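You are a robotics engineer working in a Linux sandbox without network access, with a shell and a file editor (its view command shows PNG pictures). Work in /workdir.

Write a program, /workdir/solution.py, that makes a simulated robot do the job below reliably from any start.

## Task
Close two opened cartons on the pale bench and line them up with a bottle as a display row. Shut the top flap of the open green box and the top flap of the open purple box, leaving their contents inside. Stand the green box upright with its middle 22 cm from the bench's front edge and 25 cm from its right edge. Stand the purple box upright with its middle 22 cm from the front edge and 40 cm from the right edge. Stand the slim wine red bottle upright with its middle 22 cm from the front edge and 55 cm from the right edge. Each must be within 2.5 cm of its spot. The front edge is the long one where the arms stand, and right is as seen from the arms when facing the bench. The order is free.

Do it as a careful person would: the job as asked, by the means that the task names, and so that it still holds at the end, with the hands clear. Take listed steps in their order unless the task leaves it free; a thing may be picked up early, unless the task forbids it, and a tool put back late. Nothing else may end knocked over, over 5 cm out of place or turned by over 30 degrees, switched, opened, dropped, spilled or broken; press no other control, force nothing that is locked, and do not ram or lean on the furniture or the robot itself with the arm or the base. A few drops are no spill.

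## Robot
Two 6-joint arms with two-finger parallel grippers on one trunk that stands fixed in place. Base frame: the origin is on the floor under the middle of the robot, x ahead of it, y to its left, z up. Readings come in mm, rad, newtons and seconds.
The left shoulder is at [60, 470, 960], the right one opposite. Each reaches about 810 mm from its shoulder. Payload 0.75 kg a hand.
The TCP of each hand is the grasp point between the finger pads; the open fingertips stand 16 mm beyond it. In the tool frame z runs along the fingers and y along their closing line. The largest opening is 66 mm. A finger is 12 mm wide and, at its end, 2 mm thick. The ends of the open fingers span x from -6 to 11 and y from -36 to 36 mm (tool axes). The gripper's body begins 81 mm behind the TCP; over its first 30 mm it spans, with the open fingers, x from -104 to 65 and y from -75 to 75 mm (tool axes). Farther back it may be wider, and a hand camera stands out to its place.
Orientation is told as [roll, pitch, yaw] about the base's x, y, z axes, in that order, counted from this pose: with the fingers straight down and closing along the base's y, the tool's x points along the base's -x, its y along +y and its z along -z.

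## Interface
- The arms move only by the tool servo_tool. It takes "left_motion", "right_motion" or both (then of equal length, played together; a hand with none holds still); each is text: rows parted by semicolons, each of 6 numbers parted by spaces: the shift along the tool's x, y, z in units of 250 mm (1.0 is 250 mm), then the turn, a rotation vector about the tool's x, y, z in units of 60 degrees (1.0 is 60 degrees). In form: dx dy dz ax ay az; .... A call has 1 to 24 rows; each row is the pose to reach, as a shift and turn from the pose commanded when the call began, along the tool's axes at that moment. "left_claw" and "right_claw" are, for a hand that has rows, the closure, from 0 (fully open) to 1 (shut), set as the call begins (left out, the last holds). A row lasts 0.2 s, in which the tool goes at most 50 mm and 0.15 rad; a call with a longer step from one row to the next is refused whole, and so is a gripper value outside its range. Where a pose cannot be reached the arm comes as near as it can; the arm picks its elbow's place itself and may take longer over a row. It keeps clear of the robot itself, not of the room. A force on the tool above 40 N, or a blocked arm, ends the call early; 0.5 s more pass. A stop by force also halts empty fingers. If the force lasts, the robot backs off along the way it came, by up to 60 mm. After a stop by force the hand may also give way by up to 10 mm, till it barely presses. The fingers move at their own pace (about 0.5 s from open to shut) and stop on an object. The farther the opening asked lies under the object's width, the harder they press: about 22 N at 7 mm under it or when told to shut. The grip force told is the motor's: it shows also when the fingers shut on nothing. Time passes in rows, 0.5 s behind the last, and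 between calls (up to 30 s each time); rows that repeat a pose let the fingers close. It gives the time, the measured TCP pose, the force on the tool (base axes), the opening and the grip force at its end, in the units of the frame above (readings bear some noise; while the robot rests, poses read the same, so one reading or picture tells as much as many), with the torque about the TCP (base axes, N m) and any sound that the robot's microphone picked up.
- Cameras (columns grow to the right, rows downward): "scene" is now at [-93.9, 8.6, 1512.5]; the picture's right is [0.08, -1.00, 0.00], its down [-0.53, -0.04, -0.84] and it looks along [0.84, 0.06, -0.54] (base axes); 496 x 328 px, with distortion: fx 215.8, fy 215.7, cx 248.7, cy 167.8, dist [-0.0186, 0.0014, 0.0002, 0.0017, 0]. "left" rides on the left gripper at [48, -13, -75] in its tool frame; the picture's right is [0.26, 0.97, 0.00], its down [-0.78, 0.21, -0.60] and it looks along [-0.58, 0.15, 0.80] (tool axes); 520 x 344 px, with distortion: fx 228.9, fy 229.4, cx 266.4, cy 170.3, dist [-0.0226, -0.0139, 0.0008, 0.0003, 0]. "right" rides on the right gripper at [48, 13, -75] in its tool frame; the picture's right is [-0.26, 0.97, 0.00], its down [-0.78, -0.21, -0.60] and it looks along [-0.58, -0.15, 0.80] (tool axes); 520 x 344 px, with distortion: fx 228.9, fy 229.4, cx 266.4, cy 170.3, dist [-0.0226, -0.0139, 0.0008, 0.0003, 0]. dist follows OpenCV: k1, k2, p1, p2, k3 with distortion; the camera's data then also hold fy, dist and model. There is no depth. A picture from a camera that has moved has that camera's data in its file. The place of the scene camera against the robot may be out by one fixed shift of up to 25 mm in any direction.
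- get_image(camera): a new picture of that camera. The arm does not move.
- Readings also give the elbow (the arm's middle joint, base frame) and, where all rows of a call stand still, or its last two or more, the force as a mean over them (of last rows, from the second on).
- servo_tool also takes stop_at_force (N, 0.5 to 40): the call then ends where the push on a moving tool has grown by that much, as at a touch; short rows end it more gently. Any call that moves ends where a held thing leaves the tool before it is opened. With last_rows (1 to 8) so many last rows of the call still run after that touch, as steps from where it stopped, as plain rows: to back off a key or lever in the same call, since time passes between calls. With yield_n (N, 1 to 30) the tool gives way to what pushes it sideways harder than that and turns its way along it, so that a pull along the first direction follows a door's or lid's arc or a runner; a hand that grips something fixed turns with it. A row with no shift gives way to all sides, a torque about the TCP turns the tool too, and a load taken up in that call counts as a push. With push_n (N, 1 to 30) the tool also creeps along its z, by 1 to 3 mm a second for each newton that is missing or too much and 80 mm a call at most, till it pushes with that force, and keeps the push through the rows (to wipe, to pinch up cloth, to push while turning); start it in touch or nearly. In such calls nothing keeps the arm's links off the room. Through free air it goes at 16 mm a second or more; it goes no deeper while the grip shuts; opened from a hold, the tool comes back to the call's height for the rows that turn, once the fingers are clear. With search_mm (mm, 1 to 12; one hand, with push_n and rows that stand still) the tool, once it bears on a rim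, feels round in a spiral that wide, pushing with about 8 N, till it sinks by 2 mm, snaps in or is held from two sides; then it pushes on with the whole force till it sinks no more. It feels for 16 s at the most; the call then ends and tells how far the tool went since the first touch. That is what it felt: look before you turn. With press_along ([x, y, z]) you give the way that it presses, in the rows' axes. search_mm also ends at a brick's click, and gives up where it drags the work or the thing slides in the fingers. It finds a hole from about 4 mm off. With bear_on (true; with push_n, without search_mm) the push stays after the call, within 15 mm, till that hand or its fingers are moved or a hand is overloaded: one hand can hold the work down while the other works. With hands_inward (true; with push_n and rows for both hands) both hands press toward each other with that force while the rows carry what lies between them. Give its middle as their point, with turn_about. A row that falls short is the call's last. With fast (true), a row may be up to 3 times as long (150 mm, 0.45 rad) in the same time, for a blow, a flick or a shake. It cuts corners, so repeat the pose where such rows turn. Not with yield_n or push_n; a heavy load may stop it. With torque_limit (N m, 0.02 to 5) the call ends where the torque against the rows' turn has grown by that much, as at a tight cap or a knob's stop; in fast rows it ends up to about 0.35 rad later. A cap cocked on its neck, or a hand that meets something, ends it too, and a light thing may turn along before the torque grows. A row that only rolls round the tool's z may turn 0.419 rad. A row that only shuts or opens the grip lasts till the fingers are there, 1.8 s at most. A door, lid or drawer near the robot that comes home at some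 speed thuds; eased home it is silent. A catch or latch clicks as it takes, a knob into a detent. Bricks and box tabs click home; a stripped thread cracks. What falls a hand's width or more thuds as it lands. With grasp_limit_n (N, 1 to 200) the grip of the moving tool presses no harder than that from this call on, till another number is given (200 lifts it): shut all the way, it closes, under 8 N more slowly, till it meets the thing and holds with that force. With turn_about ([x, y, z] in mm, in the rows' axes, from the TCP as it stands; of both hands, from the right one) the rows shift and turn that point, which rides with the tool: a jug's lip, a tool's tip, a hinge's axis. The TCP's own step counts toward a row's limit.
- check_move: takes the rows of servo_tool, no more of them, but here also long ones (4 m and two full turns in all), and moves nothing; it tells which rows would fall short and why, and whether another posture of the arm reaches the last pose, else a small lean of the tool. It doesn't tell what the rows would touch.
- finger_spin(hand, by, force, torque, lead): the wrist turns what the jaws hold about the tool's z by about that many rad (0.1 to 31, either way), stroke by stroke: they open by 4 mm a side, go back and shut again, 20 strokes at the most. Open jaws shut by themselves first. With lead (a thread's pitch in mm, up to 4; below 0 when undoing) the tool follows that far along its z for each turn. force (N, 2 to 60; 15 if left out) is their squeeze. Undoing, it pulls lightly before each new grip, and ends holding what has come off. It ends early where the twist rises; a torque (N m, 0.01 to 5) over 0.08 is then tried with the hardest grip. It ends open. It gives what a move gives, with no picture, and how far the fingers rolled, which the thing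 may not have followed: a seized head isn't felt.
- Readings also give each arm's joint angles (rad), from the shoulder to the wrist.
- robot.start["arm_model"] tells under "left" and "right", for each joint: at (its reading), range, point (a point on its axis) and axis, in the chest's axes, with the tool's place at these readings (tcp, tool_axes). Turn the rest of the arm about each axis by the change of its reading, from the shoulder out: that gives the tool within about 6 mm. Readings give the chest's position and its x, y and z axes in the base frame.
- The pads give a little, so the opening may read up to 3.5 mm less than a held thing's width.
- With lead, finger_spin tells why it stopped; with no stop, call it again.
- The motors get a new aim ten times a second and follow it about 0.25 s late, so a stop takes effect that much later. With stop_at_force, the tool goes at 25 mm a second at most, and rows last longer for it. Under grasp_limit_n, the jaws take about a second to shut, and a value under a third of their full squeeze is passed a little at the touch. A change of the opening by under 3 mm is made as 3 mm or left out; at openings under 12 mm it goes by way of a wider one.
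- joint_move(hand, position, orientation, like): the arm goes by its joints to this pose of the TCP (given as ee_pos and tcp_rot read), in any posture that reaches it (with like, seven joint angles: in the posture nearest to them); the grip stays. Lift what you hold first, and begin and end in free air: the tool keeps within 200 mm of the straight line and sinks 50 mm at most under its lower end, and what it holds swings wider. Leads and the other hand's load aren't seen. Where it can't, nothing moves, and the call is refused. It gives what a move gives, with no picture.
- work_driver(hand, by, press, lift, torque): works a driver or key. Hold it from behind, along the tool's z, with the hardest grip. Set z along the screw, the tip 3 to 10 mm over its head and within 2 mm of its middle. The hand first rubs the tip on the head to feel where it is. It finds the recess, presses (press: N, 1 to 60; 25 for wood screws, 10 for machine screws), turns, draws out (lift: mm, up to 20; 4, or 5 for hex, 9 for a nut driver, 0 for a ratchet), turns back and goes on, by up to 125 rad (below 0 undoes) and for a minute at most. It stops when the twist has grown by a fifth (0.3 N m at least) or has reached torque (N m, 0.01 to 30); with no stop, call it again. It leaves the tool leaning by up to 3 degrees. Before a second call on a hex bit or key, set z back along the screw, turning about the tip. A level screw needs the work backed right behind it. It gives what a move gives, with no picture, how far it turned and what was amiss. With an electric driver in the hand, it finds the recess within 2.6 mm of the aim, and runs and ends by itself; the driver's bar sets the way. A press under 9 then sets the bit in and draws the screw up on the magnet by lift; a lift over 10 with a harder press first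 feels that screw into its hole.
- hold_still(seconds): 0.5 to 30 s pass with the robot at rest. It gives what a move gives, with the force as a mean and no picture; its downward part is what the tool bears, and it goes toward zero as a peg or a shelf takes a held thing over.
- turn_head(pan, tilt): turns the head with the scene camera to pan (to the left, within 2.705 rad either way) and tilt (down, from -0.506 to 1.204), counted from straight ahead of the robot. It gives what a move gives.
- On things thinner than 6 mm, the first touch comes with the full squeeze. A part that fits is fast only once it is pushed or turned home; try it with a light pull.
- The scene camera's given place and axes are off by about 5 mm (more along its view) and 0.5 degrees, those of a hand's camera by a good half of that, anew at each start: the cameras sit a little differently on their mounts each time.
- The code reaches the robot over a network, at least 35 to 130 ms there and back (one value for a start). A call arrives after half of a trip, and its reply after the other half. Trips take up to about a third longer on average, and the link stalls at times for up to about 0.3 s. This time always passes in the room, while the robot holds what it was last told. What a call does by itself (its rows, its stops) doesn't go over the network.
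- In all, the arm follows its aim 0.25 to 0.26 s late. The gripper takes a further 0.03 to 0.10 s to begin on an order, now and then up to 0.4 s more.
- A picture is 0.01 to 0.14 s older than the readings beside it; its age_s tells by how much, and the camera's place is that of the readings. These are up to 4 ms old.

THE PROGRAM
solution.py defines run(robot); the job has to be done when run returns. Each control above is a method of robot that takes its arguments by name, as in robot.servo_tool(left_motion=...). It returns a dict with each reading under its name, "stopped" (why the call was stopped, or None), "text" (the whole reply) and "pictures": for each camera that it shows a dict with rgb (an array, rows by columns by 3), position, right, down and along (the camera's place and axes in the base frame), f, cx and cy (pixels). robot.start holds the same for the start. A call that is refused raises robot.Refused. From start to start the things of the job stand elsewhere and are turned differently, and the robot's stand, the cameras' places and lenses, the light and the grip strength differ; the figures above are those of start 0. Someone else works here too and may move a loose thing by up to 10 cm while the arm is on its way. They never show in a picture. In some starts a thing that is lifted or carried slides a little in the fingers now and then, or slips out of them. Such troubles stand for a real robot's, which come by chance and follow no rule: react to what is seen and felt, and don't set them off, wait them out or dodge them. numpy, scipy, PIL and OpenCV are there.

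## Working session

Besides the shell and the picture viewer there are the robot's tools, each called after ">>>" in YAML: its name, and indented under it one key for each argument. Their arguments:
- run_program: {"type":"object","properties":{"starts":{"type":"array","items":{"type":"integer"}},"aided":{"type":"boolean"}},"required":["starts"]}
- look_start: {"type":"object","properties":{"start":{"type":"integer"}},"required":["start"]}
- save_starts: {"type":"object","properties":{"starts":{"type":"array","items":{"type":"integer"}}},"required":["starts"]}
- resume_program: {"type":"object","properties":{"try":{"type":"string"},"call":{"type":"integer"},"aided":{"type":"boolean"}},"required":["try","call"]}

Start 0 reads:
t: 0.0
left_ee_pos: [300.1, 469.5, 1158.4]
left_tcp_rot: [0.0, 0.004, 0.0]
left_ft_force: [0.1, -0.2, -0.5]
left_wrist_torque: [0.0, 0.01, -0.01]
left_opening: 66.1
left_grasp_force: 0.0
left_joint angles: [0.002, -0.339, 0.0, 1.585, 0.0, 1.899, 0.0]
left_elbow: [17.1, 470.0, 1262.9]
right_ee_pos: [300.7, -470.0, 1158.2]
right_tcp_rot: [-0.002, 0.007, -0.002]
right_ft_force: [-0.2, 0.5, -0.2]
right_wrist_torque: [0.01, -0.01, -0.04]
right_opening: 66.1
right_grasp_force: 0.0
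right_joint angles: [0.002, -0.335, 0.0, 1.585, -0.002, 1.901, 0.002]
right_elbow: [17.1, -470.1, 1262.9]
chest position: [-0.0, 0.0, 960.0]
chest axes: [[1.0, 0.0, 0.0], [0.0, 1.0, 0.0], [0.0, 0.0, 1.0]]
head pan, tilt: [0.077, 0.565]
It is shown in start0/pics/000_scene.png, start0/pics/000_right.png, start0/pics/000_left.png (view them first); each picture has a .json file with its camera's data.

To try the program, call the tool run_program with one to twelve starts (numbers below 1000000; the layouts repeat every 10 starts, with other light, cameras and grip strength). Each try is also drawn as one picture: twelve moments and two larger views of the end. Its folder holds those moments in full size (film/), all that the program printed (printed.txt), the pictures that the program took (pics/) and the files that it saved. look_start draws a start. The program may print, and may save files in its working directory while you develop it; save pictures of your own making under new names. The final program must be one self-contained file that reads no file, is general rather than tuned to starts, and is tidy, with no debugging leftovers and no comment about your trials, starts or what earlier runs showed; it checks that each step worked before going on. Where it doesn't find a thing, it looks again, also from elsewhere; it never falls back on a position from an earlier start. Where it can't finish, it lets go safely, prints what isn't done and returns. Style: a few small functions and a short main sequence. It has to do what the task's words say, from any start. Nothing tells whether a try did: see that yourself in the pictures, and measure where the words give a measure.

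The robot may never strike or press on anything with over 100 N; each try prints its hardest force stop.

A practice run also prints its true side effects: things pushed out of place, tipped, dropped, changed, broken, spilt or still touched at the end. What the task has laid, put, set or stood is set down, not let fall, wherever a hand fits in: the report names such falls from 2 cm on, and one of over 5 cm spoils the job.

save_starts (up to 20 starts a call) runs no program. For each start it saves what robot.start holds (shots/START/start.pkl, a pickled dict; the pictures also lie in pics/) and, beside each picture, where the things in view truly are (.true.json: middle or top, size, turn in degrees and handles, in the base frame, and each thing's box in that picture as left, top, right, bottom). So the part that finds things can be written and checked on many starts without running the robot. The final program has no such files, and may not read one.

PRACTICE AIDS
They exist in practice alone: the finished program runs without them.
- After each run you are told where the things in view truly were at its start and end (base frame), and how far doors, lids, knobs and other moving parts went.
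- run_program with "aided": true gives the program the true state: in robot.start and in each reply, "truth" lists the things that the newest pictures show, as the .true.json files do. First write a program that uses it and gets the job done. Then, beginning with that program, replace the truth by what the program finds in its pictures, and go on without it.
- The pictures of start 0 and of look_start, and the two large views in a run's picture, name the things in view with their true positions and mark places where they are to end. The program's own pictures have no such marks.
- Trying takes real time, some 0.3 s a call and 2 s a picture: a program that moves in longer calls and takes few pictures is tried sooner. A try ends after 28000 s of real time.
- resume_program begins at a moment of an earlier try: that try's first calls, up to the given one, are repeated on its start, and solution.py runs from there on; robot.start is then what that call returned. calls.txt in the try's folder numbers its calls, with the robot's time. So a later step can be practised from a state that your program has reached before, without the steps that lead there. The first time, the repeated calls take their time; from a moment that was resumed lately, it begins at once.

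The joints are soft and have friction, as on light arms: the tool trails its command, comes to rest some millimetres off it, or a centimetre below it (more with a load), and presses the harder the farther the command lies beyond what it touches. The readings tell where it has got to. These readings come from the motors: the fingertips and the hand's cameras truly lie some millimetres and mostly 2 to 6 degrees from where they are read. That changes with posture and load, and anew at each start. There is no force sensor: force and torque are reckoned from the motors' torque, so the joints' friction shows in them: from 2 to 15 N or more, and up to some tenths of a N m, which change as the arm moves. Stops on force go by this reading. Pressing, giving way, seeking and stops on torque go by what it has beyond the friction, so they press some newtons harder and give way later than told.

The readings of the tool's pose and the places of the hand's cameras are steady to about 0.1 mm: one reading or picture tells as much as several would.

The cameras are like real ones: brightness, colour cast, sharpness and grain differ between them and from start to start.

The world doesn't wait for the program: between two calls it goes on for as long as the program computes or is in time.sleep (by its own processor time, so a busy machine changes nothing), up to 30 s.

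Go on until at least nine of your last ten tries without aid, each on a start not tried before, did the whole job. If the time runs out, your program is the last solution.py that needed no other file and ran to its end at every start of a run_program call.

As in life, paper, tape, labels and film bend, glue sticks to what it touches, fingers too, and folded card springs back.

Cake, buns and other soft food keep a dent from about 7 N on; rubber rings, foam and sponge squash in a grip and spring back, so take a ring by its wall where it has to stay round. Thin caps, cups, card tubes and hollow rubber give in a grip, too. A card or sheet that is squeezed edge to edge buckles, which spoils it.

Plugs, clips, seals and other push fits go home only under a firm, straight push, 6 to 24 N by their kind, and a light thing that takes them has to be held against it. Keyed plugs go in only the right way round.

```bash
cd /workdir; ls -laR . | head -50; cat start0/pics/*.json; nproc; python3 -c "import cv2, numpy, scipy; print(cv2.__version__, numpy.__version__, scipy.__version__)"; python3 --version
```

```text
.:
total 16
drwxr-xr-x  4 agent agent 4096 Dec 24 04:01 .
drwxr-xr-x 22 root  root  4096 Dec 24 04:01 ..
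drwxr-xr-x  2 agent agent 4096 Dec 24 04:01 pics
drwxr-xr-x  3 agent agent 4096 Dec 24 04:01 start0

./pics:
total 8
drwxr-xr-x 2 agent agent 4096 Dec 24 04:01 .
drwxr-xr-x 4 agent agent 4096 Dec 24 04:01 ..

./start0:
total 12
drwxr-xr-x 3 agent agent 4096 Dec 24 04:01 .
drwxr-xr-x 4 agent agent 4096 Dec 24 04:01 ..
drwxr-xr-x 2 agent agent 4096 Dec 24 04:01 pics

./start0/pics:
total 784
drwxr-xr-x 2 agent agent   4096 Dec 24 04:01 .
drwxr-xr-x 3 agent agent   4096 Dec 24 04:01 ..
-rw-r--r-- 1 agent agent    273 Jan  1  1970 000_left.json
-rw-r--r-- 1 agent agent 241772 Jan  1  1970 000_left.png
-rw-r--r-- 1 agent agent    275 Jan  1  1970 000_right.json
-rw-r--r-- 1 agent agent 265880 Jan  1  1970 000_right.png
-rw-r--r-- 1 agent agent    272 Jan  1  1970 000_scene.json
-rw-r--r-- 1 agent agent 268014 Jan  1  1970 000_scene.png
{"position": [252.9, 456.8, 1232.8], "right": [-0.254, 0.9672, 0.0008], "down": [0.7786, 0.204, 0.5935], "along": [0.5739, 0.1514, -0.8048], "f": 228.9, "cx": 266.4, "cy": 170.3, "fy": 229.4, "dist": [-0.0226, -0.0139, 0.0008, 0.0003, 0], "model": "radial", "age_s": 0.049}{"position": [252.6, -456.6, 1233.3], "right": [0.2598, 0.9657, -0.0033], "down": [0.7788, -0.2076, 0.592], "along": [0.571, -0.1564, -0.806], "f": 228.9, "cx": 266.4, "cy": 170.3, "fy": 229.4, "dist": [-0.0226, -0.0139, 0.0008, 0.0003, 0], "model": "radial", "age_s": 0.033}{"position": [-93.9, 8.6, 1512.5], "right": [0.0762, -0.9971, 0.0], "down": [-0.5349, -0.0409, -0.8439], "along": [0.8415, 0.0643, -0.5364], "f": 215.8, "cx": 248.7, "cy": 167.8, "fy": 215.7, "dist": [-0.0186, 0.0014, 0.0002, 0.0017, 0], "model": "radial", "age_s": 0.023}2
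4.12.0 2.3.5 1.16.1
Python 3.13.15
```

View /workdir/start0/pics/000_scene.png

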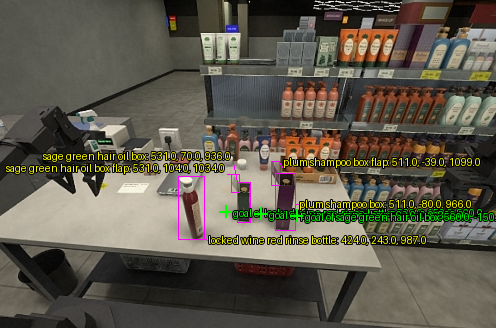

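View /workdir/start0/pics/000_right.png

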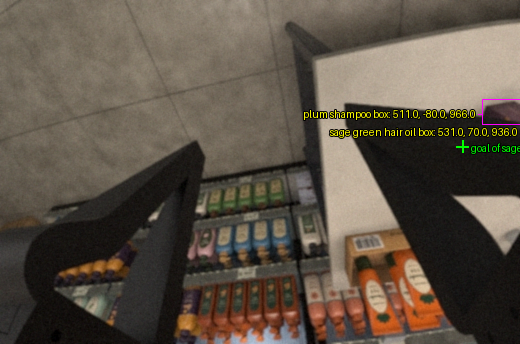

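View /workdir/start0/pics/000_left.png

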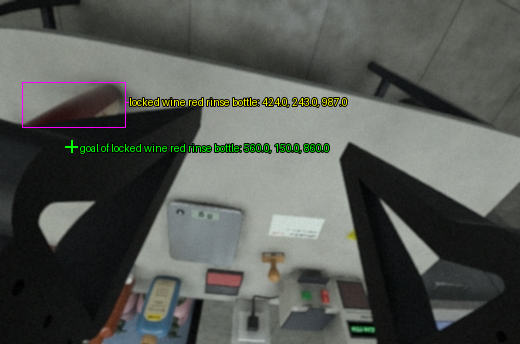

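>>> save_starts:
  starts: [0,1,2,3,4,5,6,7,8,9,10,11,12,13,14,15,16,17,18,19]

```text
shots/0: start.pkl, pics/000_scene.true.json, pics/000_right.true.json, pics/000_left.true.json
shots/1: start.pkl, pics/000_scene.true.json, pics/000_right.true.json, pics/000_left.true.json
shots/2: start.pkl, pics/000_scene.true.json, pics/000_right.true.json, pics/000_left.true.json
shots/3: start.pkl, pics/000_scene.true.json, pics/000_right.true.json, pics/000_left.true.json
shots/4: start.pkl, pics/000_scene.true.json, pics/000_right.true.json, pics/000_left.true.json
shots/5: start.pkl, pics/000_scene.true.json, pics/000_right.true.json, pics/000_left.true.json
shots/6: start.pkl, pics/000_scene.true.json, pics/000_right.true.json, pics/000_left.true.json
shots/7: start.pkl, pics/000_scene.true.json, pics/000_right.true.json, pics/000_left.true.json
shots/8: start.pkl, pics/000_scene.true.json, pics/000_right.true.json, pics/000_left.true.json
shots/9: start.pkl, pics/000_scene.true.json, pics/000_right.true.json, pics/000_left.true.json
shots/10: start.pkl, pics/000_scene.true.json, pics/000_right.true.json, pics/000_left.true.json
shots/11: start.pkl, pics/000_scene.true.json, pics/000_right.true.json, pics/000_left.true.json
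shots/12: start.pkl, pics/000_scene.true.json, pics/000_right.true.json, pics/000_left.true.json
shots/13: start.pkl, pics/000_scene.true.json, pics/000_right.true.json, pics/000_left.true.json
shots/14: start.pkl, pics/000_scene.true.json, pics/000_right.true.json, pics/000_left.true.json
shots/15: start.pkl, pics/000_scene.true.json, pics/000_right.true.json, pics/000_left.true.json
shots/16: start.pkl, pics/000_scene.true.json, pics/000_right.true.json, pics/000_left.true.json
shots/17: start.pkl, pics/000_scene.true.json, pics/000_right.true.json, pics/000_left.true.json
shots/18: start.pkl, pics/000_scene.true.json, pics/000_right.true.json, pics/000_left.true.json
shots/19: start.pkl, pics/000_scene.true.json, pics/000_right.true.json, pics/000_left.true.json
```

```bash
cd /workdir; ls -R shots/0; cat shots/0/pics/000_scene.true.json; echo; python3 -c "
import pickle
s=pickle.load(open('shots/0/start.pkl','rb'))
for k,v in s.items():
    if k=='pictures':
        for c,p in v.items():
            print(c,{a:(b if a!='rgb' else b.shape) for a,b in p.items()})
    else: print(k,repr(v))
"
```

```text
shots/0:
pics
start.pkl

shots/0/pics:
000_left.json
000_left.png
000_left.true.json
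000_right.json
000_right.png
000_right.true.json
000_scene.json
000_scene.png
000_scene.true.json
{"time_s": 0.0, "things": [{"name": "locked wine red rinse bottle", "centre": [424.0, 243.0, 987.0], "size": [50.0, 60.0, 255.0], "yaw": 157.0, "tilt": 0, "foot_top_z": [860.0, 1115.0], "box": [178, 176, 204, 239]}, {"name": "bench front strip", "top": [470.0, 350.0, 860.0], "size": [1460.0, 240.0], "yaw": -90.0}, {"name": "sage green hair oil box flap", "centre": [531.0, 104.0, 1034.0], "handles": [[531.0, 114.0, 1050.0]], "moves": "turns", "axis": [-1.0, 0.0, 0.0], "pivot": [531.0, 93.0, 1013.0], "now": 120.0, "shut_open": [0.0, 160.0], "box": [231, 174, 239, 192]}, {"name": "plum shampoo box flap", "centre": [511.0, -39.0, 1099.0], "handles": [[511.0, -27.0, 1119.0]], "moves": "turns", "axis": [-1.0, 0.0, 0.0], "pivot": [511.0, -53.0, 1074.0], "now": 120.0, "shut_open": [0.0, 160.0], "box": [271, 161, 279, 185]}, {"name": "plum shampoo box", "centre": [511.0, -80.0, 966.0], "size": [76.0, 54.0, 213.0], "yaw": 0.0, "tilt": 0, "foot_top_z": [860.0, 1073.0], "box": [275, 173, 295, 230]}, {"name": "sage green hair oil box", "centre": [531.0, 70.0, 936.0], "size": [56.0, 45.0, 152.0], "yaw": 0.0, "tilt": 0, "foot_top_z": [860.0, 1012.0], "box": [237, 182, 250, 222]}]}
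stopped None
text 't: 0.0\nleft_ee_pos: [300.1, 469.5, 1158.4]\nleft_tcp_rot: [0.0, 0.004, 0.0]\nleft_ft_force: [0.1, -0.2, -0.5]\nleft_wrist_torque: [0.0, 0.01, -0.01]\nleft_opening: 66.1\nleft_grasp_force: 0.0\nleft_joint angles: [0.002, -0.339, 0.0, 1.585, 0.0, 1.899, 0.0]\nleft_elbow: [17.1, 470.0, 1262.9]\nright_ee_pos: [300.7, -470.0, 1158.2]\nright_tcp_rot: [-0.002, 0.007, -0.002]\nright_ft_force: [-0.2, 0.5, -0.2]\nright_wrist_torque: [0.01, -0.01, -0.04]\nright_opening: 66.1\nright_grasp_force: 0.0\nright_joint angles: [0.002, -0.335, 0.0, 1.585, -0.002, 1.901, 0.002]\nright_elbow: [17.1, -470.1, 1262.9]\nchest position: [-0.0, 0.0, 960.0]\nchest axes: [[1.0, 0.0, 0.0], [0.0, 1.0, 0.0], [0.0, 0.0, 1.0]]\nhead pan, tilt: [0.077, 0.565]'
t 0.0
left_ee_pos [300.1, 469.5, 1158.4]
left_tcp_rot [0.0, 0.004, 0.0]
left_ft_force [0.1, -0.2, -0.5]
left_wrist_torque [0.0, 0.01, -0.01]
left_opening 66.1
left_grasp_force 0.0
left_joint angles [0.002, -0.339, 0.0, 1.585, 0.0, 1.899, 0.0]
left_elbow [17.1, 470.0, 1262.9]
right_ee_pos [300.7, -470.0, 1158.2]
right_tcp_rot [-0.002, 0.007, -0.002]
right_ft_force [-0.2, 0.5, -0.2]
right_wrist_torque [0.01, -0.01, -0.04]
right_opening 66.1
right_grasp_force 0.0
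right_joint angles [0.002, -0.335, 0.0, 1.585, -0.002, 1.901, 0.002]
right_elbow [17.1, -470.1, 1262.9]
chest position [-0.0, 0.0, 960.0]
chest axes [[1.0, 0.0, 0.0], [0.0, 1.0, 0.0], [0.0, 0.0, 1.0]]
head pan, tilt [0.077, 0.565]
scene {'position': array([ -93.9,    8.6, 1512.5]), 'right': array([ 0.0762, -0.9971,  0.    ]), 'down': array([-0.5349, -0.0409, -0.8439]), 'along': array([ 0.8415,  0.0643, -0.5364]), 'f': 215.8, 'cx': 248.7, 'cy': 167.8, 'fy': 215.7, 'dist': array([-0.0186,  0.0014,  0.0002,  0.0017,  0.    ]), 'model': 'radial', 'age_s': 0.023, 'rgb': (328, 496, 3)}
right {'position': array([ 252.6, -456.6, 1233.3]), 'right': array([ 0.2598,  0.9657, -0.0033]), 'down': array([ 0.7788, -0.2076,  0.592 ]), 'along': array([ 0.571 , -0.1564, -0.806 ]), 'f': 228.9, 'cx': 266.4, 'cy': 170.3, 'fy': 229.4, 'dist': array([-0.0226, -0.0139,  0.0008,  0.0003,  0.    ]), 'model': 'radial', 'age_s': 0.033, 'rgb': (344, 520, 3)}
left {'position': array([ 252.9,  456.8, 1232.8]), 'right': array([-2.540e-01,  9.672e-01,  8.000e-04]), 'down': array([0.7786, 0.204 , 0.5935]), 'along': array([ 0.5739,  0.1514, -0.8048]), 'f': 228.9, 'cx': 266.4, 'cy': 170.3, 'fy': 229.4, 'dist': array([-0.0226, -0.0139,  0.0008,  0.0003,  0.    ]), 'model': 'radial', 'age_s': 0.049, 'rgb': (344, 520, 3)}
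arm_model {'left': {'at': [0.00175, -0.33807, 0.0, 1.58493, -0.00017, 1.89927, 0.00052], 'range': [[-3.05433, 3.05433], [-1.81514, 1.22173], [0.0, 0.0], [0.03491, 3.10669], [-3.05433, 3.05433], [-1.8326, 2.19911], [-3.05433, 3.05433]], 'point': [[60.0, 470.0, -48.1], [60.0, 470.0, 0.0], [60.0, 470.0, 0.0], [16.7, 470.1, 302.8], [206.3, 469.8, 366.4], [301.1, 469.6, 398.3], [300.6, 469.6, 293.5]], 'axis': [[0.0, 0.0, -1.0], [0.0017, 1.0, 0.0], [0.0, 0.0, 0.0], [0.0017, 1.0, 0.0], [-0.948, 0.0016, -0.3183], [0.0016, 1.0, 0.0002], [0.0046, -0.0002, 1.0]], 'slides': [False, False, False, False, False, False, False], 'tcp': [300.2, 469.6, 198.5], 'tool_axes': [[-1.0, 0.0003, 0.0038], [0.0003, 1.0, 0.0002], [-0.0038, 0.0002, -1.0]]}, 'right': {'at': [0.0014, -0.33545, 0.0, 1.58424, -0.00122, 1.89979, 0.00262], 'range': [[-3.05433, 3.05433], [-1.81514, 1.22173], [0.0, 0.0], [0.03491, 3.10669], [-3.05433, 3.05433], [-1.8326, 2.19911], [-3.05433, 3.05433]], 'point': [[60.0, -470.0, -48.0], [60.0, -470.0, 0.0], [60.0, -470.0, 0.0], [17.5, -470.1, 302.9], [207.2, -469.8, 366.2], [302.1, -469.7, 397.8], [301.3, -469.8, 293.1]], 'axis': [[0.0, 0.0, 1.0], [-0.0014, 1.0, 0.0], [0.0, 0.0, 0.0], [-0.0014, 1.0, 0.0], [0.9486, 0.0014, 0.3164], [-0.001, 1.0, -0.0012], [-0.0071, -0.0012, -1.0]], 'slides': [False, False, False, False, False, False, False], 'tcp': [300.7, -469.9, 198.1], 'tool_axes': [[-1.0, 0.0024, 0.0063], [0.0024, 1.0, -0.0012], [-0.0063, -0.0012, -1.0]]}}
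```

```bash
cd /workdir; python3 -c "
import json,pickle
for i in range(20):
    t=json.load(open(f'shots/{i}/pics/000_scene.true.json'))
    s=pickle.load(open(f'shots/{i}/start.pkl','rb'))
    print('---',i,s['head pan, tilt'],s['chest position'],s['pictures']['scene']['position'],s['pictures']['scene']['f'],s['pictures']['scene']['rgb'].shape,s['pictures']['left']['rgb'].shape,s['pictures']['left']['f'],s['left_ee_pos'])
    for th in t['things']:
        print('  ',{k:v for k,v in th.items() if k not in('moves','shut_open','tilt','foot_top_z','handles')})
"
python3 -c "
from PIL import Image
for k in range(2):
  W=Image.new('RGB',(496*4,328*3))
  for i in range(10):
    W.paste(Image.open(f'/workdir/shots/{i+10*k}/pics/000_scene.png'),((i%4)*496,(i//4)*328))
  W.save(f'/tmp/all{k}.png')
"
```

```text
--- 0 [0.077, 0.565] [-0.0, 0.0, 960.0] [ -93.9    8.6 1512.5] 215.8 (328, 496, 3) (344, 520, 3) 228.9 [300.1, 469.5, 1158.4]
   {'name': 'locked wine red rinse bottle', 'centre': [424.0, 243.0, 987.0], 'size': [50.0, 60.0, 255.0], 'yaw': 157.0, 'box': [178, 176, 204, 239]}
   {'name': 'bench front strip', 'top': [470.0, 350.0, 860.0], 'size': [1460.0, 240.0], 'yaw': -90.0}
   {'name': 'sage green hair oil box flap', 'centre': [531.0, 104.0, 1034.0], 'axis': [-1.0, 0.0, 0.0], 'pivot': [531.0, 93.0, 1013.0], 'now': 120.0, 'box': [231, 174, 239, 192]}
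   {'name': 'plum shampoo box flap', 'centre': [511.0, -39.0, 1099.0], 'axis': [-1.0, 0.0, 0.0], 'pivot': [511.0, -53.0, 1074.0], 'now': 120.0, 'box': [271, 161, 279, 185]}
   {'name': 'plum shampoo box', 'centre': [511.0, -80.0, 966.0], 'size': [76.0, 54.0, 213.0], 'yaw': 0.0, 'box': [275, 173, 295, 230]}
   {'name': 'sage green hair oil box', 'centre': [531.0, 70.0, 936.0], 'size': [56.0, 45.0, 152.0], 'yaw': 0.0, 'box': [237, 182, 250, 222]}
--- 1 [-0.164, 0.92] [0.1, 0.2, 960.1] [-116.5  -15.  1475.8] 212.8 (328, 496, 3) (344, 520, 3) 228.9 [300.4, 470.5, 1158.3]
   {'name': 'locked wine red rinse bottle', 'centre': [456.0, 185.0, 987.0], 'size': [50.0, 60.0, 255.0], 'yaw': -165.0, 'box': [141, 87, 182, 152]}
   {'name': 'bench front strip', 'top': [420.0, 300.0, 860.0], 'size': [1460.0, 240.0], 'yaw': -90.0}
   {'name': 'sage green hair oil box flap', 'centre': [357.0, 54.0, 1034.0], 'axis': [-1.0, 0.0, 0.0], 'pivot': [357.0, 43.0, 1013.0], 'now': 120.0, 'box': [196, 120, 207, 141]}
   {'name': 'plum shampoo box flap', 'centre': [337.0, -89.0, 1099.0], 'axis': [-1.0, 0.0, 0.0], 'pivot': [337.0, -103.0, 1074.0], 'now': 120.0, 'box': [243, 98, 256, 128]}
   {'name': 'plum shampoo box', 'centre': [337.0, -130.0, 966.0], 'size': [76.0, 54.0, 213.0], 'yaw': 0.0, 'box': [251, 109, 275, 173]}
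   {'name': 'sage green hair oil box', 'centre': [357.0, 20.0, 936.0], 'size': [56.0, 45.0, 152.0], 'yaw': 0.0, 'box': [206, 127, 225, 171]}
   {'name': 'repair shampoo flask', 'centre': [337.0, -130.0, 964.0], 'size': [69.0, 47.0, 202.0], 'yaw': 0.0, 'box': [256, 118, 268, 128]}
   {'name': 'check scale tare button', 'centre': [604.0, 305.0, 879.0], 'axis': [0.0, 0.0, -1.0], 'now': -0.0}
--- 2 [-0.054, 0.84] [0.1, -0.0, 960.0] [-109.4   -5.4 1483.4] 215.0 (328, 496, 3) (344, 520, 3) 228.9 [300.3, 470.4, 1158.2]
   {'name': 'locked wine red rinse bottle', 'centre': [479.0, 222.0, 987.0], 'size': [50.0, 60.0, 255.0], 'yaw': -104.0, 'box': [166, 105, 195, 167]}
   {'name': 'bench front strip', 'top': [470.0, 350.0, 860.0], 'size': [1460.0, 240.0], 'yaw': -90.0}
   {'name': 'sage green hair oil box flap', 'centre': [409.0, 104.0, 1034.0], 'axis': [-1.0, 0.0, 0.0], 'pivot': [409.0, 93.0, 1013.0], 'now': 120.0, 'box': [206, 132, 216, 152]}
   {'name': 'plum shampoo box flap', 'centre': [389.0, -39.0, 1099.0], 'axis': [-1.0, 0.0, 0.0], 'pivot': [389.0, -53.0, 1074.0], 'now': 120.0, 'box': [252, 114, 263, 143]}
   {'name': 'plum shampoo box', 'centre': [389.0, -80.0, 966.0], 'size': [76.0, 54.0, 213.0], 'yaw': 0.0, 'box': [258, 126, 282, 187]}
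   {'name': 'sage green hair oil box', 'centre': [409.0, 70.0, 936.0], 'size': [56.0, 45.0, 152.0], 'yaw': 0.0, 'box': [215, 141, 233, 182]}
--- 3 [-0.204, 0.829] [-0.1, 0.0, 960.1] [-110.5  -19.9 1484.4] 248.6 (328, 496, 3) (344, 520, 3) 228.9 [300.5, 470.2, 1157.8]
   {'name': 'locked wine red rinse bottle', 'centre': [533.0, 186.0, 987.0], 'size': [50.0, 60.0, 255.0], 'yaw': 96.0, 'box': [124, 97, 163, 173]}
   {'name': 'bench front strip', 'top': [470.0, 300.0, 860.0], 'size': [1460.0, 240.0], 'yaw': -90.0}
   {'name': 'sage green hair oil box flap', 'centre': [423.0, 54.0, 1034.0], 'axis': [-1.0, 0.0, 0.0], 'pivot': [423.0, 43.0, 1013.0], 'now': 120.0, 'box': [181, 134, 193, 157]}
   {'name': 'plum shampoo box flap', 'centre': [403.0, -89.0, 1099.0], 'axis': [-1.0, 0.0, 0.0], 'pivot': [403.0, -103.0, 1074.0], 'now': 120.0, 'box': [232, 107, 249, 139]}
   {'name': 'plum shampoo box', 'centre': [403.0, -130.0, 966.0], 'size': [76.0, 54.0, 213.0], 'yaw': 0.0, 'box': [244, 119, 270, 192]}
   {'name': 'sage green hair oil box', 'centre': [423.0, 20.0, 936.0], 'size': [56.0, 45.0, 152.0], 'yaw': 0.0, 'box': [193, 141, 215, 192]}
   {'name': 'repair shampoo flask', 'centre': [403.0, -130.0, 964.0], 'size': [69.0, 47.0, 202.0], 'yaw': 0.0, 'box': [250, 129, 261, 139]}
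--- 4 [-0.014, 0.63] [0.1, -0.1, 959.9] [ -96.6   -1.6 1505.2] 214.7 (328, 496, 3) (344, 520, 3) 228.9 [300.4, 470.1, 1157.7]
   {'name': 'locked wine red rinse bottle', 'centre': [415.0, 174.0, 987.0], 'size': [50.0, 60.0, 255.0], 'yaw': -110.0, 'box': [176, 167, 201, 230]}
   {'name': 'bench front strip', 'top': [470.0, 300.0, 860.0], 'size': [1460.0, 240.0], 'yaw': -90.0}
   {'name': 'sage green hair oil box flap', 'centre': [517.0, 54.0, 1034.0], 'axis': [-1.0, 0.0, 0.0], 'pivot': [517.0, 43.0, 1013.0], 'now': 120.0, 'box': [222, 163, 230, 181]}
   {'name': 'plum shampoo box flap', 'centre': [497.0, -89.0, 1099.0], 'axis': [-1.0, 0.0, 0.0], 'pivot': [497.0, -103.0, 1074.0], 'now': 120.0, 'box': [262, 149, 272, 173]}
   {'name': 'plum shampoo box', 'centre': [497.0, -130.0, 966.0], 'size': [76.0, 54.0, 213.0], 'yaw': 0.0, 'box': [266, 160, 288, 217]}
   {'name': 'sage green hair oil box', 'centre': [517.0, 20.0, 936.0], 'size': [56.0, 45.0, 152.0], 'yaw': 0.0, 'box': [229, 172, 242, 211]}
--- 5 [0.01, 0.749] [-0.0, 0.1, 960.0] [-1.0320e+02  1.1000e+00  1.4926e+03] 261.0 (328, 496, 3) (344, 520, 3) 228.9 [300.5, 470.5, 1157.8]
   {'name': 'locked wine red rinse bottle', 'centre': [423.0, 196.0, 987.0], 'size': [50.0, 60.0, 255.0], 'yaw': 120.0, 'box': [160, 124, 191, 202]}
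   {'name': 'bench front strip', 'top': [420.0, 300.0, 860.0], 'size': [1460.0, 240.0], 'yaw': -90.0}
   {'name': 'sage green hair oil box flap', 'centre': [457.0, 54.0, 1034.0], 'axis': [-1.0, 0.0, 0.0], 'pivot': [457.0, 43.0, 1013.0], 'now': 120.0, 'box': [220, 135, 231, 158]}
   {'name': 'plum shampoo box flap', 'centre': [437.0, -89.0, 1099.0], 'axis': [-1.0, 0.0, 0.0], 'pivot': [437.0, -103.0, 1074.0], 'now': 120.0, 'box': [274, 116, 285, 148]}
   {'name': 'plum shampoo box', 'centre': [437.0, -130.0, 966.0], 'size': [76.0, 54.0, 213.0], 'yaw': 0.0, 'box': [277, 131, 306, 202]}
   {'name': 'sage green hair oil box', 'centre': [457.0, 20.0, 936.0], 'size': [56.0, 45.0, 152.0], 'yaw': 0.0, 'box': [229, 146, 246, 195]}
   {'name': 'repair shampoo flask', 'centre': [437.0, -130.0, 964.0], 'size': [69.0, 47.0, 202.0], 'yaw': 0.0, 'box': [288, 140, 299, 149]}
--- 6 [-0.19, 0.656] [0.0, -0.0, 960.0] [ -99.8  -20.6 1502.5] 206.7 (328, 496, 3) (344, 520, 3) 228.9 [300.3, 470.0, 1158.0]
   {'name': 'locked wine red rinse bottle', 'centre': [376.0, 180.0, 987.0], 'size': [50.0, 60.0, 255.0], 'yaw': 141.0, 'box': [136, 176, 173, 240]}
   {'name': 'bench front strip', 'top': [370.0, 300.0, 860.0], 'size': [1460.0, 240.0], 'yaw': -90.0}
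   {'name': 'sage green hair oil box flap', 'centre': [389.0, 54.0, 1034.0], 'axis': [-1.0, 0.0, 0.0], 'pivot': [389.0, 43.0, 1013.0], 'now': 120.0, 'box': [188, 182, 198, 202]}
   {'name': 'plum shampoo box flap', 'centre': [369.0, -89.0, 1099.0], 'axis': [-1.0, 0.0, 0.0], 'pivot': [369.0, -103.0, 1074.0], 'now': 120.0, 'box': [231, 162, 244, 188]}
   {'name': 'plum shampoo box', 'centre': [369.0, -130.0, 966.0], 'size': [76.0, 54.0, 213.0], 'yaw': 0.0, 'box': [241, 170, 263, 231]}
   {'name': 'sage green hair oil box', 'centre': [389.0, 20.0, 936.0], 'size': [56.0, 45.0, 152.0], 'yaw': 0.0, 'box': [198, 188, 217, 231]}
   {'name': 'repair shampoo flask', 'centre': [369.0, -130.0, 964.0], 'size': [69.0, 47.0, 202.0], 'yaw': 0.0, 'box': [245, 178, 256, 188]}
   {'name': 'return slip card', 'centre': [575.0, 580.0, 860.0], 'size': [127.0, 76.0, 1.0], 'yaw': -86.0, 'box': [48, 199, 89, 219]}
--- 7 [-0.129, 0.644] [-0.0, 0.2, 960.1] [ -98.1  -14.1 1503.9] 215.7 (328, 496, 3) (344, 520, 3) 228.9 [300.3, 469.7, 1157.4]
   {'name': 'locked wine red rinse bottle', 'centre': [479.0, 189.0, 987.0], 'size': [50.0, 60.0, 255.0], 'yaw': -77.0, 'box': [159, 158, 186, 219]}
   {'name': 'bench front strip', 'top': [470.0, 300.0, 860.0], 'size': [1460.0, 240.0], 'yaw': -90.0}
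   {'name': 'sage green hair oil box flap', 'centre': [402.0, 54.0, 1034.0], 'axis': [-1.0, 0.0, 0.0], 'pivot': [402.0, 43.0, 1013.0], 'now': 120.0, 'box': [205, 184, 214, 205]}
   {'name': 'plum shampoo box flap', 'centre': [382.0, -89.0, 1099.0], 'axis': [-1.0, 0.0, 0.0], 'pivot': [382.0, -103.0, 1074.0], 'now': 120.0, 'box': [250, 165, 262, 192]}
   {'name': 'plum shampoo box', 'centre': [382.0, -130.0, 966.0], 'size': [76.0, 54.0, 213.0], 'yaw': 0.0, 'box': [257, 175, 281, 237]}
   {'name': 'sage green hair oil box', 'centre': [402.0, 20.0, 936.0], 'size': [56.0, 45.0, 152.0], 'yaw': 0.0, 'box': [214, 191, 232, 235]}
   {'name': 'repair shampoo flask', 'centre': [382.0, -130.0, 964.0], 'size': [69.0, 47.0, 202.0], 'yaw': 0.0, 'box': [262, 182, 274, 193]}
--- 8 [-0.058, 0.59] [0.0, -0.1, 960.0] [ -94.8   -6.4 1509.8] 240.5 (328, 496, 3) (344, 520, 3) 228.9 [300.2, 469.6, 1158.1]
   {'name': 'locked wine red rinse bottle', 'centre': [510.0, 242.0, 987.0], 'size': [50.0, 60.0, 255.0], 'yaw': -106.0, 'box': [138, 163, 170, 230]}
   {'name': 'bench front strip', 'top': [420.0, 350.0, 860.0], 'size': [1460.0, 240.0], 'yaw': -90.0}
   {'name': 'sage green hair oil box flap', 'centre': [461.0, 104.0, 1034.0], 'axis': [-1.0, 0.0, 0.0], 'pivot': [461.0, 93.0, 1013.0], 'now': 120.0, 'box': [187, 187, 199, 209]}
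   {'name': 'plum shampoo box flap', 'centre': [441.0, -39.0, 1099.0], 'axis': [-1.0, 0.0, 0.0], 'pivot': [441.0, -53.0, 1074.0], 'now': 120.0, 'box': [236, 169, 247, 197]}
   {'name': 'plum shampoo box', 'centre': [441.0, -80.0, 966.0], 'size': [76.0, 54.0, 213.0], 'yaw': 0.0, 'box': [246, 181, 267, 248]}
   {'name': 'sage green hair oil box', 'centre': [461.0, 70.0, 936.0], 'size': [56.0, 45.0, 152.0], 'yaw': 0.0, 'box': [197, 196, 217, 243]}
   {'name': 'check scale tare button', 'centre': [604.0, 355.0, 879.0], 'axis': [0.0, 0.0, -1.0], 'now': -0.0}
--- 9 [-0.017, 0.588] [-0.0, 0.1, 960.0] [ -94.6   -2.1 1509.9] 215.1 (328, 496, 3) (344, 520, 3) 228.9 [300.3, 469.9, 1158.2]
   {'name': 'locked wine red rinse bottle', 'centre': [437.0, 179.0, 987.0], 'size': [50.0, 60.0, 255.0], 'yaw': 4.0, 'box': [181, 174, 204, 236]}
   {'name': 'bench front strip', 'top': [470.0, 300.0, 860.0], 'size': [1460.0, 240.0], 'yaw': -90.0}
   {'name': 'sage green hair oil box flap', 'centre': [513.0, 54.0, 1034.0], 'axis': [-1.0, 0.0, 0.0], 'pivot': [513.0, 43.0, 1013.0], 'now': 120.0, 'box': [227, 174, 235, 192]}
   {'name': 'plum shampoo box flap', 'centre': [493.0, -89.0, 1099.0], 'axis': [-1.0, 0.0, 0.0], 'pivot': [493.0, -103.0, 1074.0], 'now': 120.0, 'box': [268, 159, 278, 183]}
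   {'name': 'plum shampoo box', 'centre': [493.0, -130.0, 966.0], 'size': [76.0, 54.0, 213.0], 'yaw': 0.0, 'box': [271, 170, 294, 227]}
   {'name': 'sage green hair oil box', 'centre': [513.0, 20.0, 936.0], 'size': [56.0, 45.0, 152.0], 'yaw': 0.0, 'box': [234, 182, 247, 221]}
   {'name': 'repair shampoo flask', 'centre': [493.0, -130.0, 964.0], 'size': [69.0, 47.0, 202.0], 'yaw': 0.0, 'box': [279, 176, 288, 183]}
--- 10 [0.045, 0.857] [-0.1, 0.1, 959.9] [-110.6    4.4 1481.8] 245.3 (328, 496, 3) (344, 520, 3) 228.9 [300.3, 469.7, 1158.3]
   {'name': 'locked wine red rinse bottle', 'centre': [424.0, 243.0, 987.0], 'size': [50.0, 60.0, 255.0], 'yaw': 157.0, 'box': [165, 97, 199, 169]}
   {'name': 'bench front strip', 'top': [470.0, 350.0, 860.0], 'size': [1460.0, 240.0], 'yaw': -90.0}
   {'name': 'sage green hair oil box flap', 'centre': [531.0, 104.0, 1034.0], 'axis': [-1.0, 0.0, 0.0], 'pivot': [531.0, 93.0, 1013.0], 'now': 120.0, 'box': [226, 95, 236, 115]}
   {'name': 'plum shampoo box flap', 'centre': [511.0, -39.0, 1099.0], 'axis': [-1.0, 0.0, 0.0], 'pivot': [511.0, -53.0, 1074.0], 'now': 120.0, 'box': [273, 76, 283, 105]}
   {'name': 'plum shampoo box', 'centre': [511.0, -80.0, 966.0], 'size': [76.0, 54.0, 213.0], 'yaw': 0.0, 'box': [276, 91, 302, 157]}
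   {'name': 'sage green hair oil box', 'centre': [531.0, 70.0, 936.0], 'size': [56.0, 45.0, 152.0], 'yaw': 0.0, 'box': [234, 105, 250, 150]}
--- 11 [-0.131, 0.876] [0.0, 0.2, 959.9] [-112.7  -12.4 1479.9] 250.7 (328, 496, 3) (344, 520, 3) 228.9 [300.2, 470.3, 1158.4]
   {'name': 'locked wine red rinse bottle', 'centre': [456.0, 185.0, 987.0], 'size': [50.0, 60.0, 255.0], 'yaw': -165.0, 'box': [122, 90, 170, 165]}
   {'name': 'bench front strip', 'top': [420.0, 300.0, 860.0], 'size': [1460.0, 240.0], 'yaw': -90.0}
   {'name': 'sage green hair oil box flap', 'centre': [357.0, 54.0, 1034.0], 'axis': [-1.0, 0.0, 0.0], 'pivot': [357.0, 43.0, 1013.0], 'now': 120.0, 'box': [186, 128, 198, 153]}
   {'name': 'plum shampoo box flap', 'centre': [337.0, -89.0, 1099.0], 'axis': [-1.0, 0.0, 0.0], 'pivot': [337.0, -103.0, 1074.0], 'now': 120.0, 'box': [241, 103, 256, 138]}
   {'name': 'plum shampoo box', 'centre': [337.0, -130.0, 966.0], 'size': [76.0, 54.0, 213.0], 'yaw': 0.0, 'box': [251, 117, 279, 191]}
   {'name': 'sage green hair oil box', 'centre': [357.0, 20.0, 936.0], 'size': [56.0, 45.0, 152.0], 'yaw': 0.0, 'box': [198, 137, 220, 187]}
   {'name': 'repair shampoo flask', 'centre': [337.0, -130.0, 964.0], 'size': [69.0, 47.0, 202.0], 'yaw': 0.0, 'box': [256, 126, 270, 139]}
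--- 12 [0.066, 0.81] [0.0, -0.1, 960.2] [-107.4    6.6 1486.4] 226.6 (328, 496, 3) (344, 520, 3) 228.9 [300.4, 470.6, 1158.3]
   {'name': 'locked wine red rinse bottle', 'centre': [479.0, 222.0, 987.0], 'size': [50.0, 60.0, 255.0], 'yaw': -104.0, 'box': [188, 102, 212, 167]}
   {'name': 'bench front strip', 'top': [470.0, 350.0, 860.0], 'size': [1460.0, 240.0], 'yaw': -90.0}
   {'name': 'sage green hair oil box flap', 'centre': [409.0, 104.0, 1034.0], 'axis': [-1.0, 0.0, 0.0], 'pivot': [409.0, 93.0, 1013.0], 'now': 120.0, 'box': [226, 133, 236, 154]}
   {'name': 'plum shampoo box flap', 'centre': [389.0, -39.0, 1099.0], 'axis': [-1.0, 0.0, 0.0], 'pivot': [389.0, -53.0, 1074.0], 'now': 120.0, 'box': [276, 118, 285, 147]}
   {'name': 'plum shampoo box', 'centre': [389.0, -80.0, 966.0], 'size': [76.0, 54.0, 213.0], 'yaw': 0.0, 'box': [277, 131, 305, 196]}
   {'name': 'sage green hair oil box', 'centre': [409.0, 70.0, 936.0], 'size': [56.0, 45.0, 152.0], 'yaw': 0.0, 'box': [233, 142, 250, 187]}
--- 13 [-0.195, 0.684] [-0.1, 0.0, 960.0] [-101.4  -20.9 1499.4] 261.5 (328, 496, 3) (344, 520, 3) 228.9 [300.4, 470.2, 1157.7]
   {'name': 'locked wine red rinse bottle', 'centre': [533.0, 186.0, 987.0], 'size': [50.0, 60.0, 255.0], 'yaw': 96.0, 'box': [125, 136, 161, 212]}
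   {'name': 'bench front strip', 'top': [470.0, 300.0, 860.0], 'size': [1460.0, 240.0], 'yaw': -90.0}
   {'name': 'sage green hair oil box flap', 'centre': [423.0, 54.0, 1034.0], 'axis': [-1.0, 0.0, 0.0], 'pivot': [423.0, 43.0, 1013.0], 'now': 120.0, 'box': [180, 171, 192, 196]}
   {'name': 'plum shampoo box flap', 'centre': [403.0, -89.0, 1099.0], 'axis': [-1.0, 0.0, 0.0], 'pivot': [403.0, -103.0, 1074.0], 'now': 120.0, 'box': [233, 146, 250, 178]}
   {'name': 'plum shampoo box', 'centre': [403.0, -130.0, 966.0], 'size': [76.0, 54.0, 213.0], 'yaw': 0.0, 'box': [244, 157, 271, 232]}
   {'name': 'sage green hair oil box', 'centre': [423.0, 20.0, 936.0], 'size': [56.0, 45.0, 152.0], 'yaw': 0.0, 'box': [191, 180, 215, 232]}
   {'name': 'repair shampoo flask', 'centre': [403.0, -130.0, 964.0], 'size': [69.0, 47.0, 202.0], 'yaw': 0.0, 'box': [250, 166, 262, 178]}
--- 14 [-0.07, 0.705] [-0.2, -0.2, 959.9] [-100.8   -7.5 1497.3] 226.0 (328, 496, 3) (344, 520, 3) 228.9 [300.2, 469.7, 1157.9]
   {'name': 'locked wine red rinse bottle', 'centre': [415.0, 174.0, 987.0], 'size': [50.0, 60.0, 255.0], 'yaw': -110.0, 'box': [165, 147, 194, 214]}
   {'name': 'bench front strip', 'top': [470.0, 300.0, 860.0], 'size': [1460.0, 240.0], 'yaw': -90.0}
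   {'name': 'sage green hair oil box flap', 'centre': [517.0, 54.0, 1034.0], 'axis': [-1.0, 0.0, 0.0], 'pivot': [517.0, 43.0, 1013.0], 'now': 120.0, 'box': [213, 143, 221, 162]}
   {'name': 'plum shampoo box flap', 'centre': [497.0, -89.0, 1099.0], 'axis': [-1.0, 0.0, 0.0], 'pivot': [497.0, -103.0, 1074.0], 'now': 120.0, 'box': [256, 126, 266, 150]}
   {'name': 'plum shampoo box', 'centre': [497.0, -130.0, 966.0], 'size': [76.0, 54.0, 213.0], 'yaw': 0.0, 'box': [261, 137, 283, 198]}
   {'name': 'sage green hair oil box', 'centre': [517.0, 20.0, 936.0], 'size': [56.0, 45.0, 152.0], 'yaw': 0.0, 'box': [221, 152, 236, 193]}
--- 15 [0.009, 0.651] [0.0, -0.2, 960.0] [-9.760e+01  9.000e-01  1.503e+03] 257.6 (328, 496, 3) (344, 520, 3) 228.9 [300.3, 470.4, 1157.9]
   {'name': 'locked wine red rinse bottle', 'centre': [423.0, 196.0, 987.0], 'size': [50.0, 60.0, 255.0], 'yaw': 120.0, 'box': [163, 157, 193, 234]}
   {'name': 'bench front strip', 'top': [420.0, 300.0, 860.0], 'size': [1460.0, 240.0], 'yaw': -90.0}
   {'name': 'sage green hair oil box flap', 'centre': [457.0, 54.0, 1034.0], 'axis': [-1.0, 0.0, 0.0], 'pivot': [457.0, 43.0, 1013.0], 'now': 120.0, 'box': [222, 167, 232, 190]}
   {'name': 'plum shampoo box flap', 'centre': [437.0, -89.0, 1099.0], 'axis': [-1.0, 0.0, 0.0], 'pivot': [437.0, -103.0, 1074.0], 'now': 120.0, 'box': [275, 148, 287, 180]}
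   {'name': 'plum shampoo box', 'centre': [437.0, -130.0, 966.0], 'size': [76.0, 54.0, 213.0], 'yaw': 0.0, 'box': [279, 163, 308, 234]}
   {'name': 'sage green hair oil box', 'centre': [457.0, 20.0, 936.0], 'size': [56.0, 45.0, 152.0], 'yaw': 0.0, 'box': [232, 177, 249, 227]}
   {'name': 'repair shampoo flask', 'centre': [437.0, -130.0, 964.0], 'size': [69.0, 47.0, 202.0], 'yaw': 0.0, 'box': [290, 171, 301, 181]}
--- 16 [-0.222, 0.778] [-0.0, 0.2, 960.0] [-107.5  -22.4 1489.5] 240.4 (328, 496, 3) (344, 520, 3) 228.9 [300.3, 470.0, 1158.2]
   {'name': 'locked wine red rinse bottle', 'centre': [376.0, 180.0, 987.0], 'size': [50.0, 60.0, 255.0], 'yaw': 141.0, 'box': [106, 154, 155, 226]}
   {'name': 'bench front strip', 'top': [370.0, 300.0, 860.0], 'size': [1460.0, 240.0], 'yaw': -90.0}
   {'name': 'sage green hair oil box flap', 'centre': [389.0, 54.0, 1034.0], 'axis': [-1.0, 0.0, 0.0], 'pivot': [389.0, 43.0, 1013.0], 'now': 120.0, 'box': [170, 159, 182, 182]}
   {'name': 'plum shampoo box flap', 'centre': [369.0, -89.0, 1099.0], 'axis': [-1.0, 0.0, 0.0], 'pivot': [369.0, -103.0, 1074.0], 'now': 120.0, 'box': [221, 135, 238, 166]}
   {'name': 'plum shampoo box', 'centre': [369.0, -130.0, 966.0], 'size': [76.0, 54.0, 213.0], 'yaw': 0.0, 'box': [232, 145, 258, 215]}
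   {'name': 'sage green hair oil box', 'centre': [389.0, 20.0, 936.0], 'size': [56.0, 45.0, 152.0], 'yaw': 0.0, 'box': [182, 166, 206, 215]}
   {'name': 'repair shampoo flask', 'centre': [369.0, -130.0, 964.0], 'size': [69.0, 47.0, 202.0], 'yaw': 0.0, 'box': [238, 154, 250, 165]}
   {'name': 'return slip card', 'centre': [575.0, 580.0, 860.0], 'size': [127.0, 76.0, 1.0], 'yaw': -86.0, 'box': [6, 180, 55, 206]}
--- 17 [-0.185, 0.728] [-0.0, 0.1, 960.0] [-103.6  -19.3 1494.8] 259.9 (328, 496, 3) (344, 520, 3) 228.9 [300.4, 469.8, 1157.5]
   {'name': 'locked wine red rinse bottle', 'centre': [479.0, 189.0, 987.0], 'size': [50.0, 60.0, 255.0], 'yaw': -77.0, 'box': [111, 132, 152, 206]}
   {'name': 'bench front strip', 'top': [470.0, 300.0, 860.0], 'size': [1460.0, 240.0], 'yaw': -90.0}
   {'name': 'sage green hair oil box flap', 'centre': [402.0, 54.0, 1034.0], 'axis': [-1.0, 0.0, 0.0], 'pivot': [402.0, 43.0, 1013.0], 'now': 120.0, 'box': [170, 162, 183, 186]}
   {'name': 'plum shampoo box flap', 'centre': [382.0, -89.0, 1099.0], 'axis': [-1.0, 0.0, 0.0], 'pivot': [382.0, -103.0, 1074.0], 'now': 120.0, 'box': [223, 137, 239, 169]}
   {'name': 'plum shampoo box', 'centre': [382.0, -130.0, 966.0], 'size': [76.0, 54.0, 213.0], 'yaw': 0.0, 'box': [235, 148, 261, 223]}
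   {'name': 'sage green hair oil box', 'centre': [402.0, 20.0, 936.0], 'size': [56.0, 45.0, 152.0], 'yaw': 0.0, 'box': [183, 170, 207, 222]}
   {'name': 'repair shampoo flask', 'centre': [382.0, -130.0, 964.0], 'size': [69.0, 47.0, 202.0], 'yaw': 0.0, 'box': [242, 158, 253, 169]}
--- 18 [-0.14, 0.813] [0.0, 0.0, 959.9] [-108.4  -13.8 1486.1] 215.3 (328, 496, 3) (344, 520, 3) 228.9 [300.1, 469.7, 1158.1]
   {'name': 'locked wine red rinse bottle', 'centre': [510.0, 242.0, 987.0], 'size': [50.0, 60.0, 255.0], 'yaw': -106.0, 'box': [141, 106, 174, 168]}
   {'name': 'bench front strip', 'top': [420.0, 350.0, 860.0], 'size': [1460.0, 240.0], 'yaw': -90.0}
   {'name': 'sage green hair oil box flap', 'centre': [461.0, 104.0, 1034.0], 'axis': [-1.0, 0.0, 0.0], 'pivot': [461.0, 93.0, 1013.0], 'now': 120.0, 'box': [189, 127, 199, 146]}
   {'name': 'plum shampoo box flap', 'centre': [441.0, -39.0, 1099.0], 'axis': [-1.0, 0.0, 0.0], 'pivot': [441.0, -53.0, 1074.0], 'now': 120.0, 'box': [232, 106, 243, 132]}
   {'name': 'plum shampoo box', 'centre': [441.0, -80.0, 966.0], 'size': [76.0, 54.0, 213.0], 'yaw': 0.0, 'box': [241, 118, 261, 178]}
   {'name': 'sage green hair oil box', 'centre': [461.0, 70.0, 936.0], 'size': [56.0, 45.0, 152.0], 'yaw': 0.0, 'box': [198, 135, 217, 176]}
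   {'name': 'check scale tare button', 'centre': [604.0, 355.0, 879.0], 'axis': [0.0, 0.0, -1.0], 'now': -0.0}
--- 19 [0.068, 0.716] [0.1, 0.0, 960.1] [-101.4    7.2 1496.1] 214.3 (328, 496, 3) (344, 520, 3) 228.9 [300.2, 470.0, 1158.1]
   {'name': 'locked wine red rinse bottle', 'centre': [437.0, 179.0, 987.0], 'size': [50.0, 60.0, 255.0], 'yaw': 4.0, 'box': [195, 145, 217, 206]}
   {'name': 'bench front strip', 'top': [470.0, 300.0, 860.0], 'size': [1460.0, 240.0], 'yaw': -90.0}
   {'name': 'sage green hair oil box flap', 'centre': [513.0, 54.0, 1034.0], 'axis': [-1.0, 0.0, 0.0], 'pivot': [513.0, 43.0, 1013.0], 'now': 120.0, 'box': [242, 147, 250, 164]}
   {'name': 'plum shampoo box flap', 'centre': [493.0, -89.0, 1099.0], 'axis': [-1.0, 0.0, 0.0], 'pivot': [493.0, -103.0, 1074.0], 'now': 120.0, 'box': [284, 133, 293, 158]}
   {'name': 'plum shampoo box', 'centre': [493.0, -130.0, 966.0], 'size': [76.0, 54.0, 213.0], 'yaw': 0.0, 'box': [284, 145, 310, 203]}
   {'name': 'sage green hair oil box', 'centre': [513.0, 20.0, 936.0], 'size': [56.0, 45.0, 152.0], 'yaw': 0.0, 'box': [248, 156, 261, 195]}
   {'name': 'repair shampoo flask', 'centre': [493.0, -130.0, 964.0], 'size': [69.0, 47.0, 202.0], 'yaw': 0.0, 'box': [294, 152, 303, 159]}
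```

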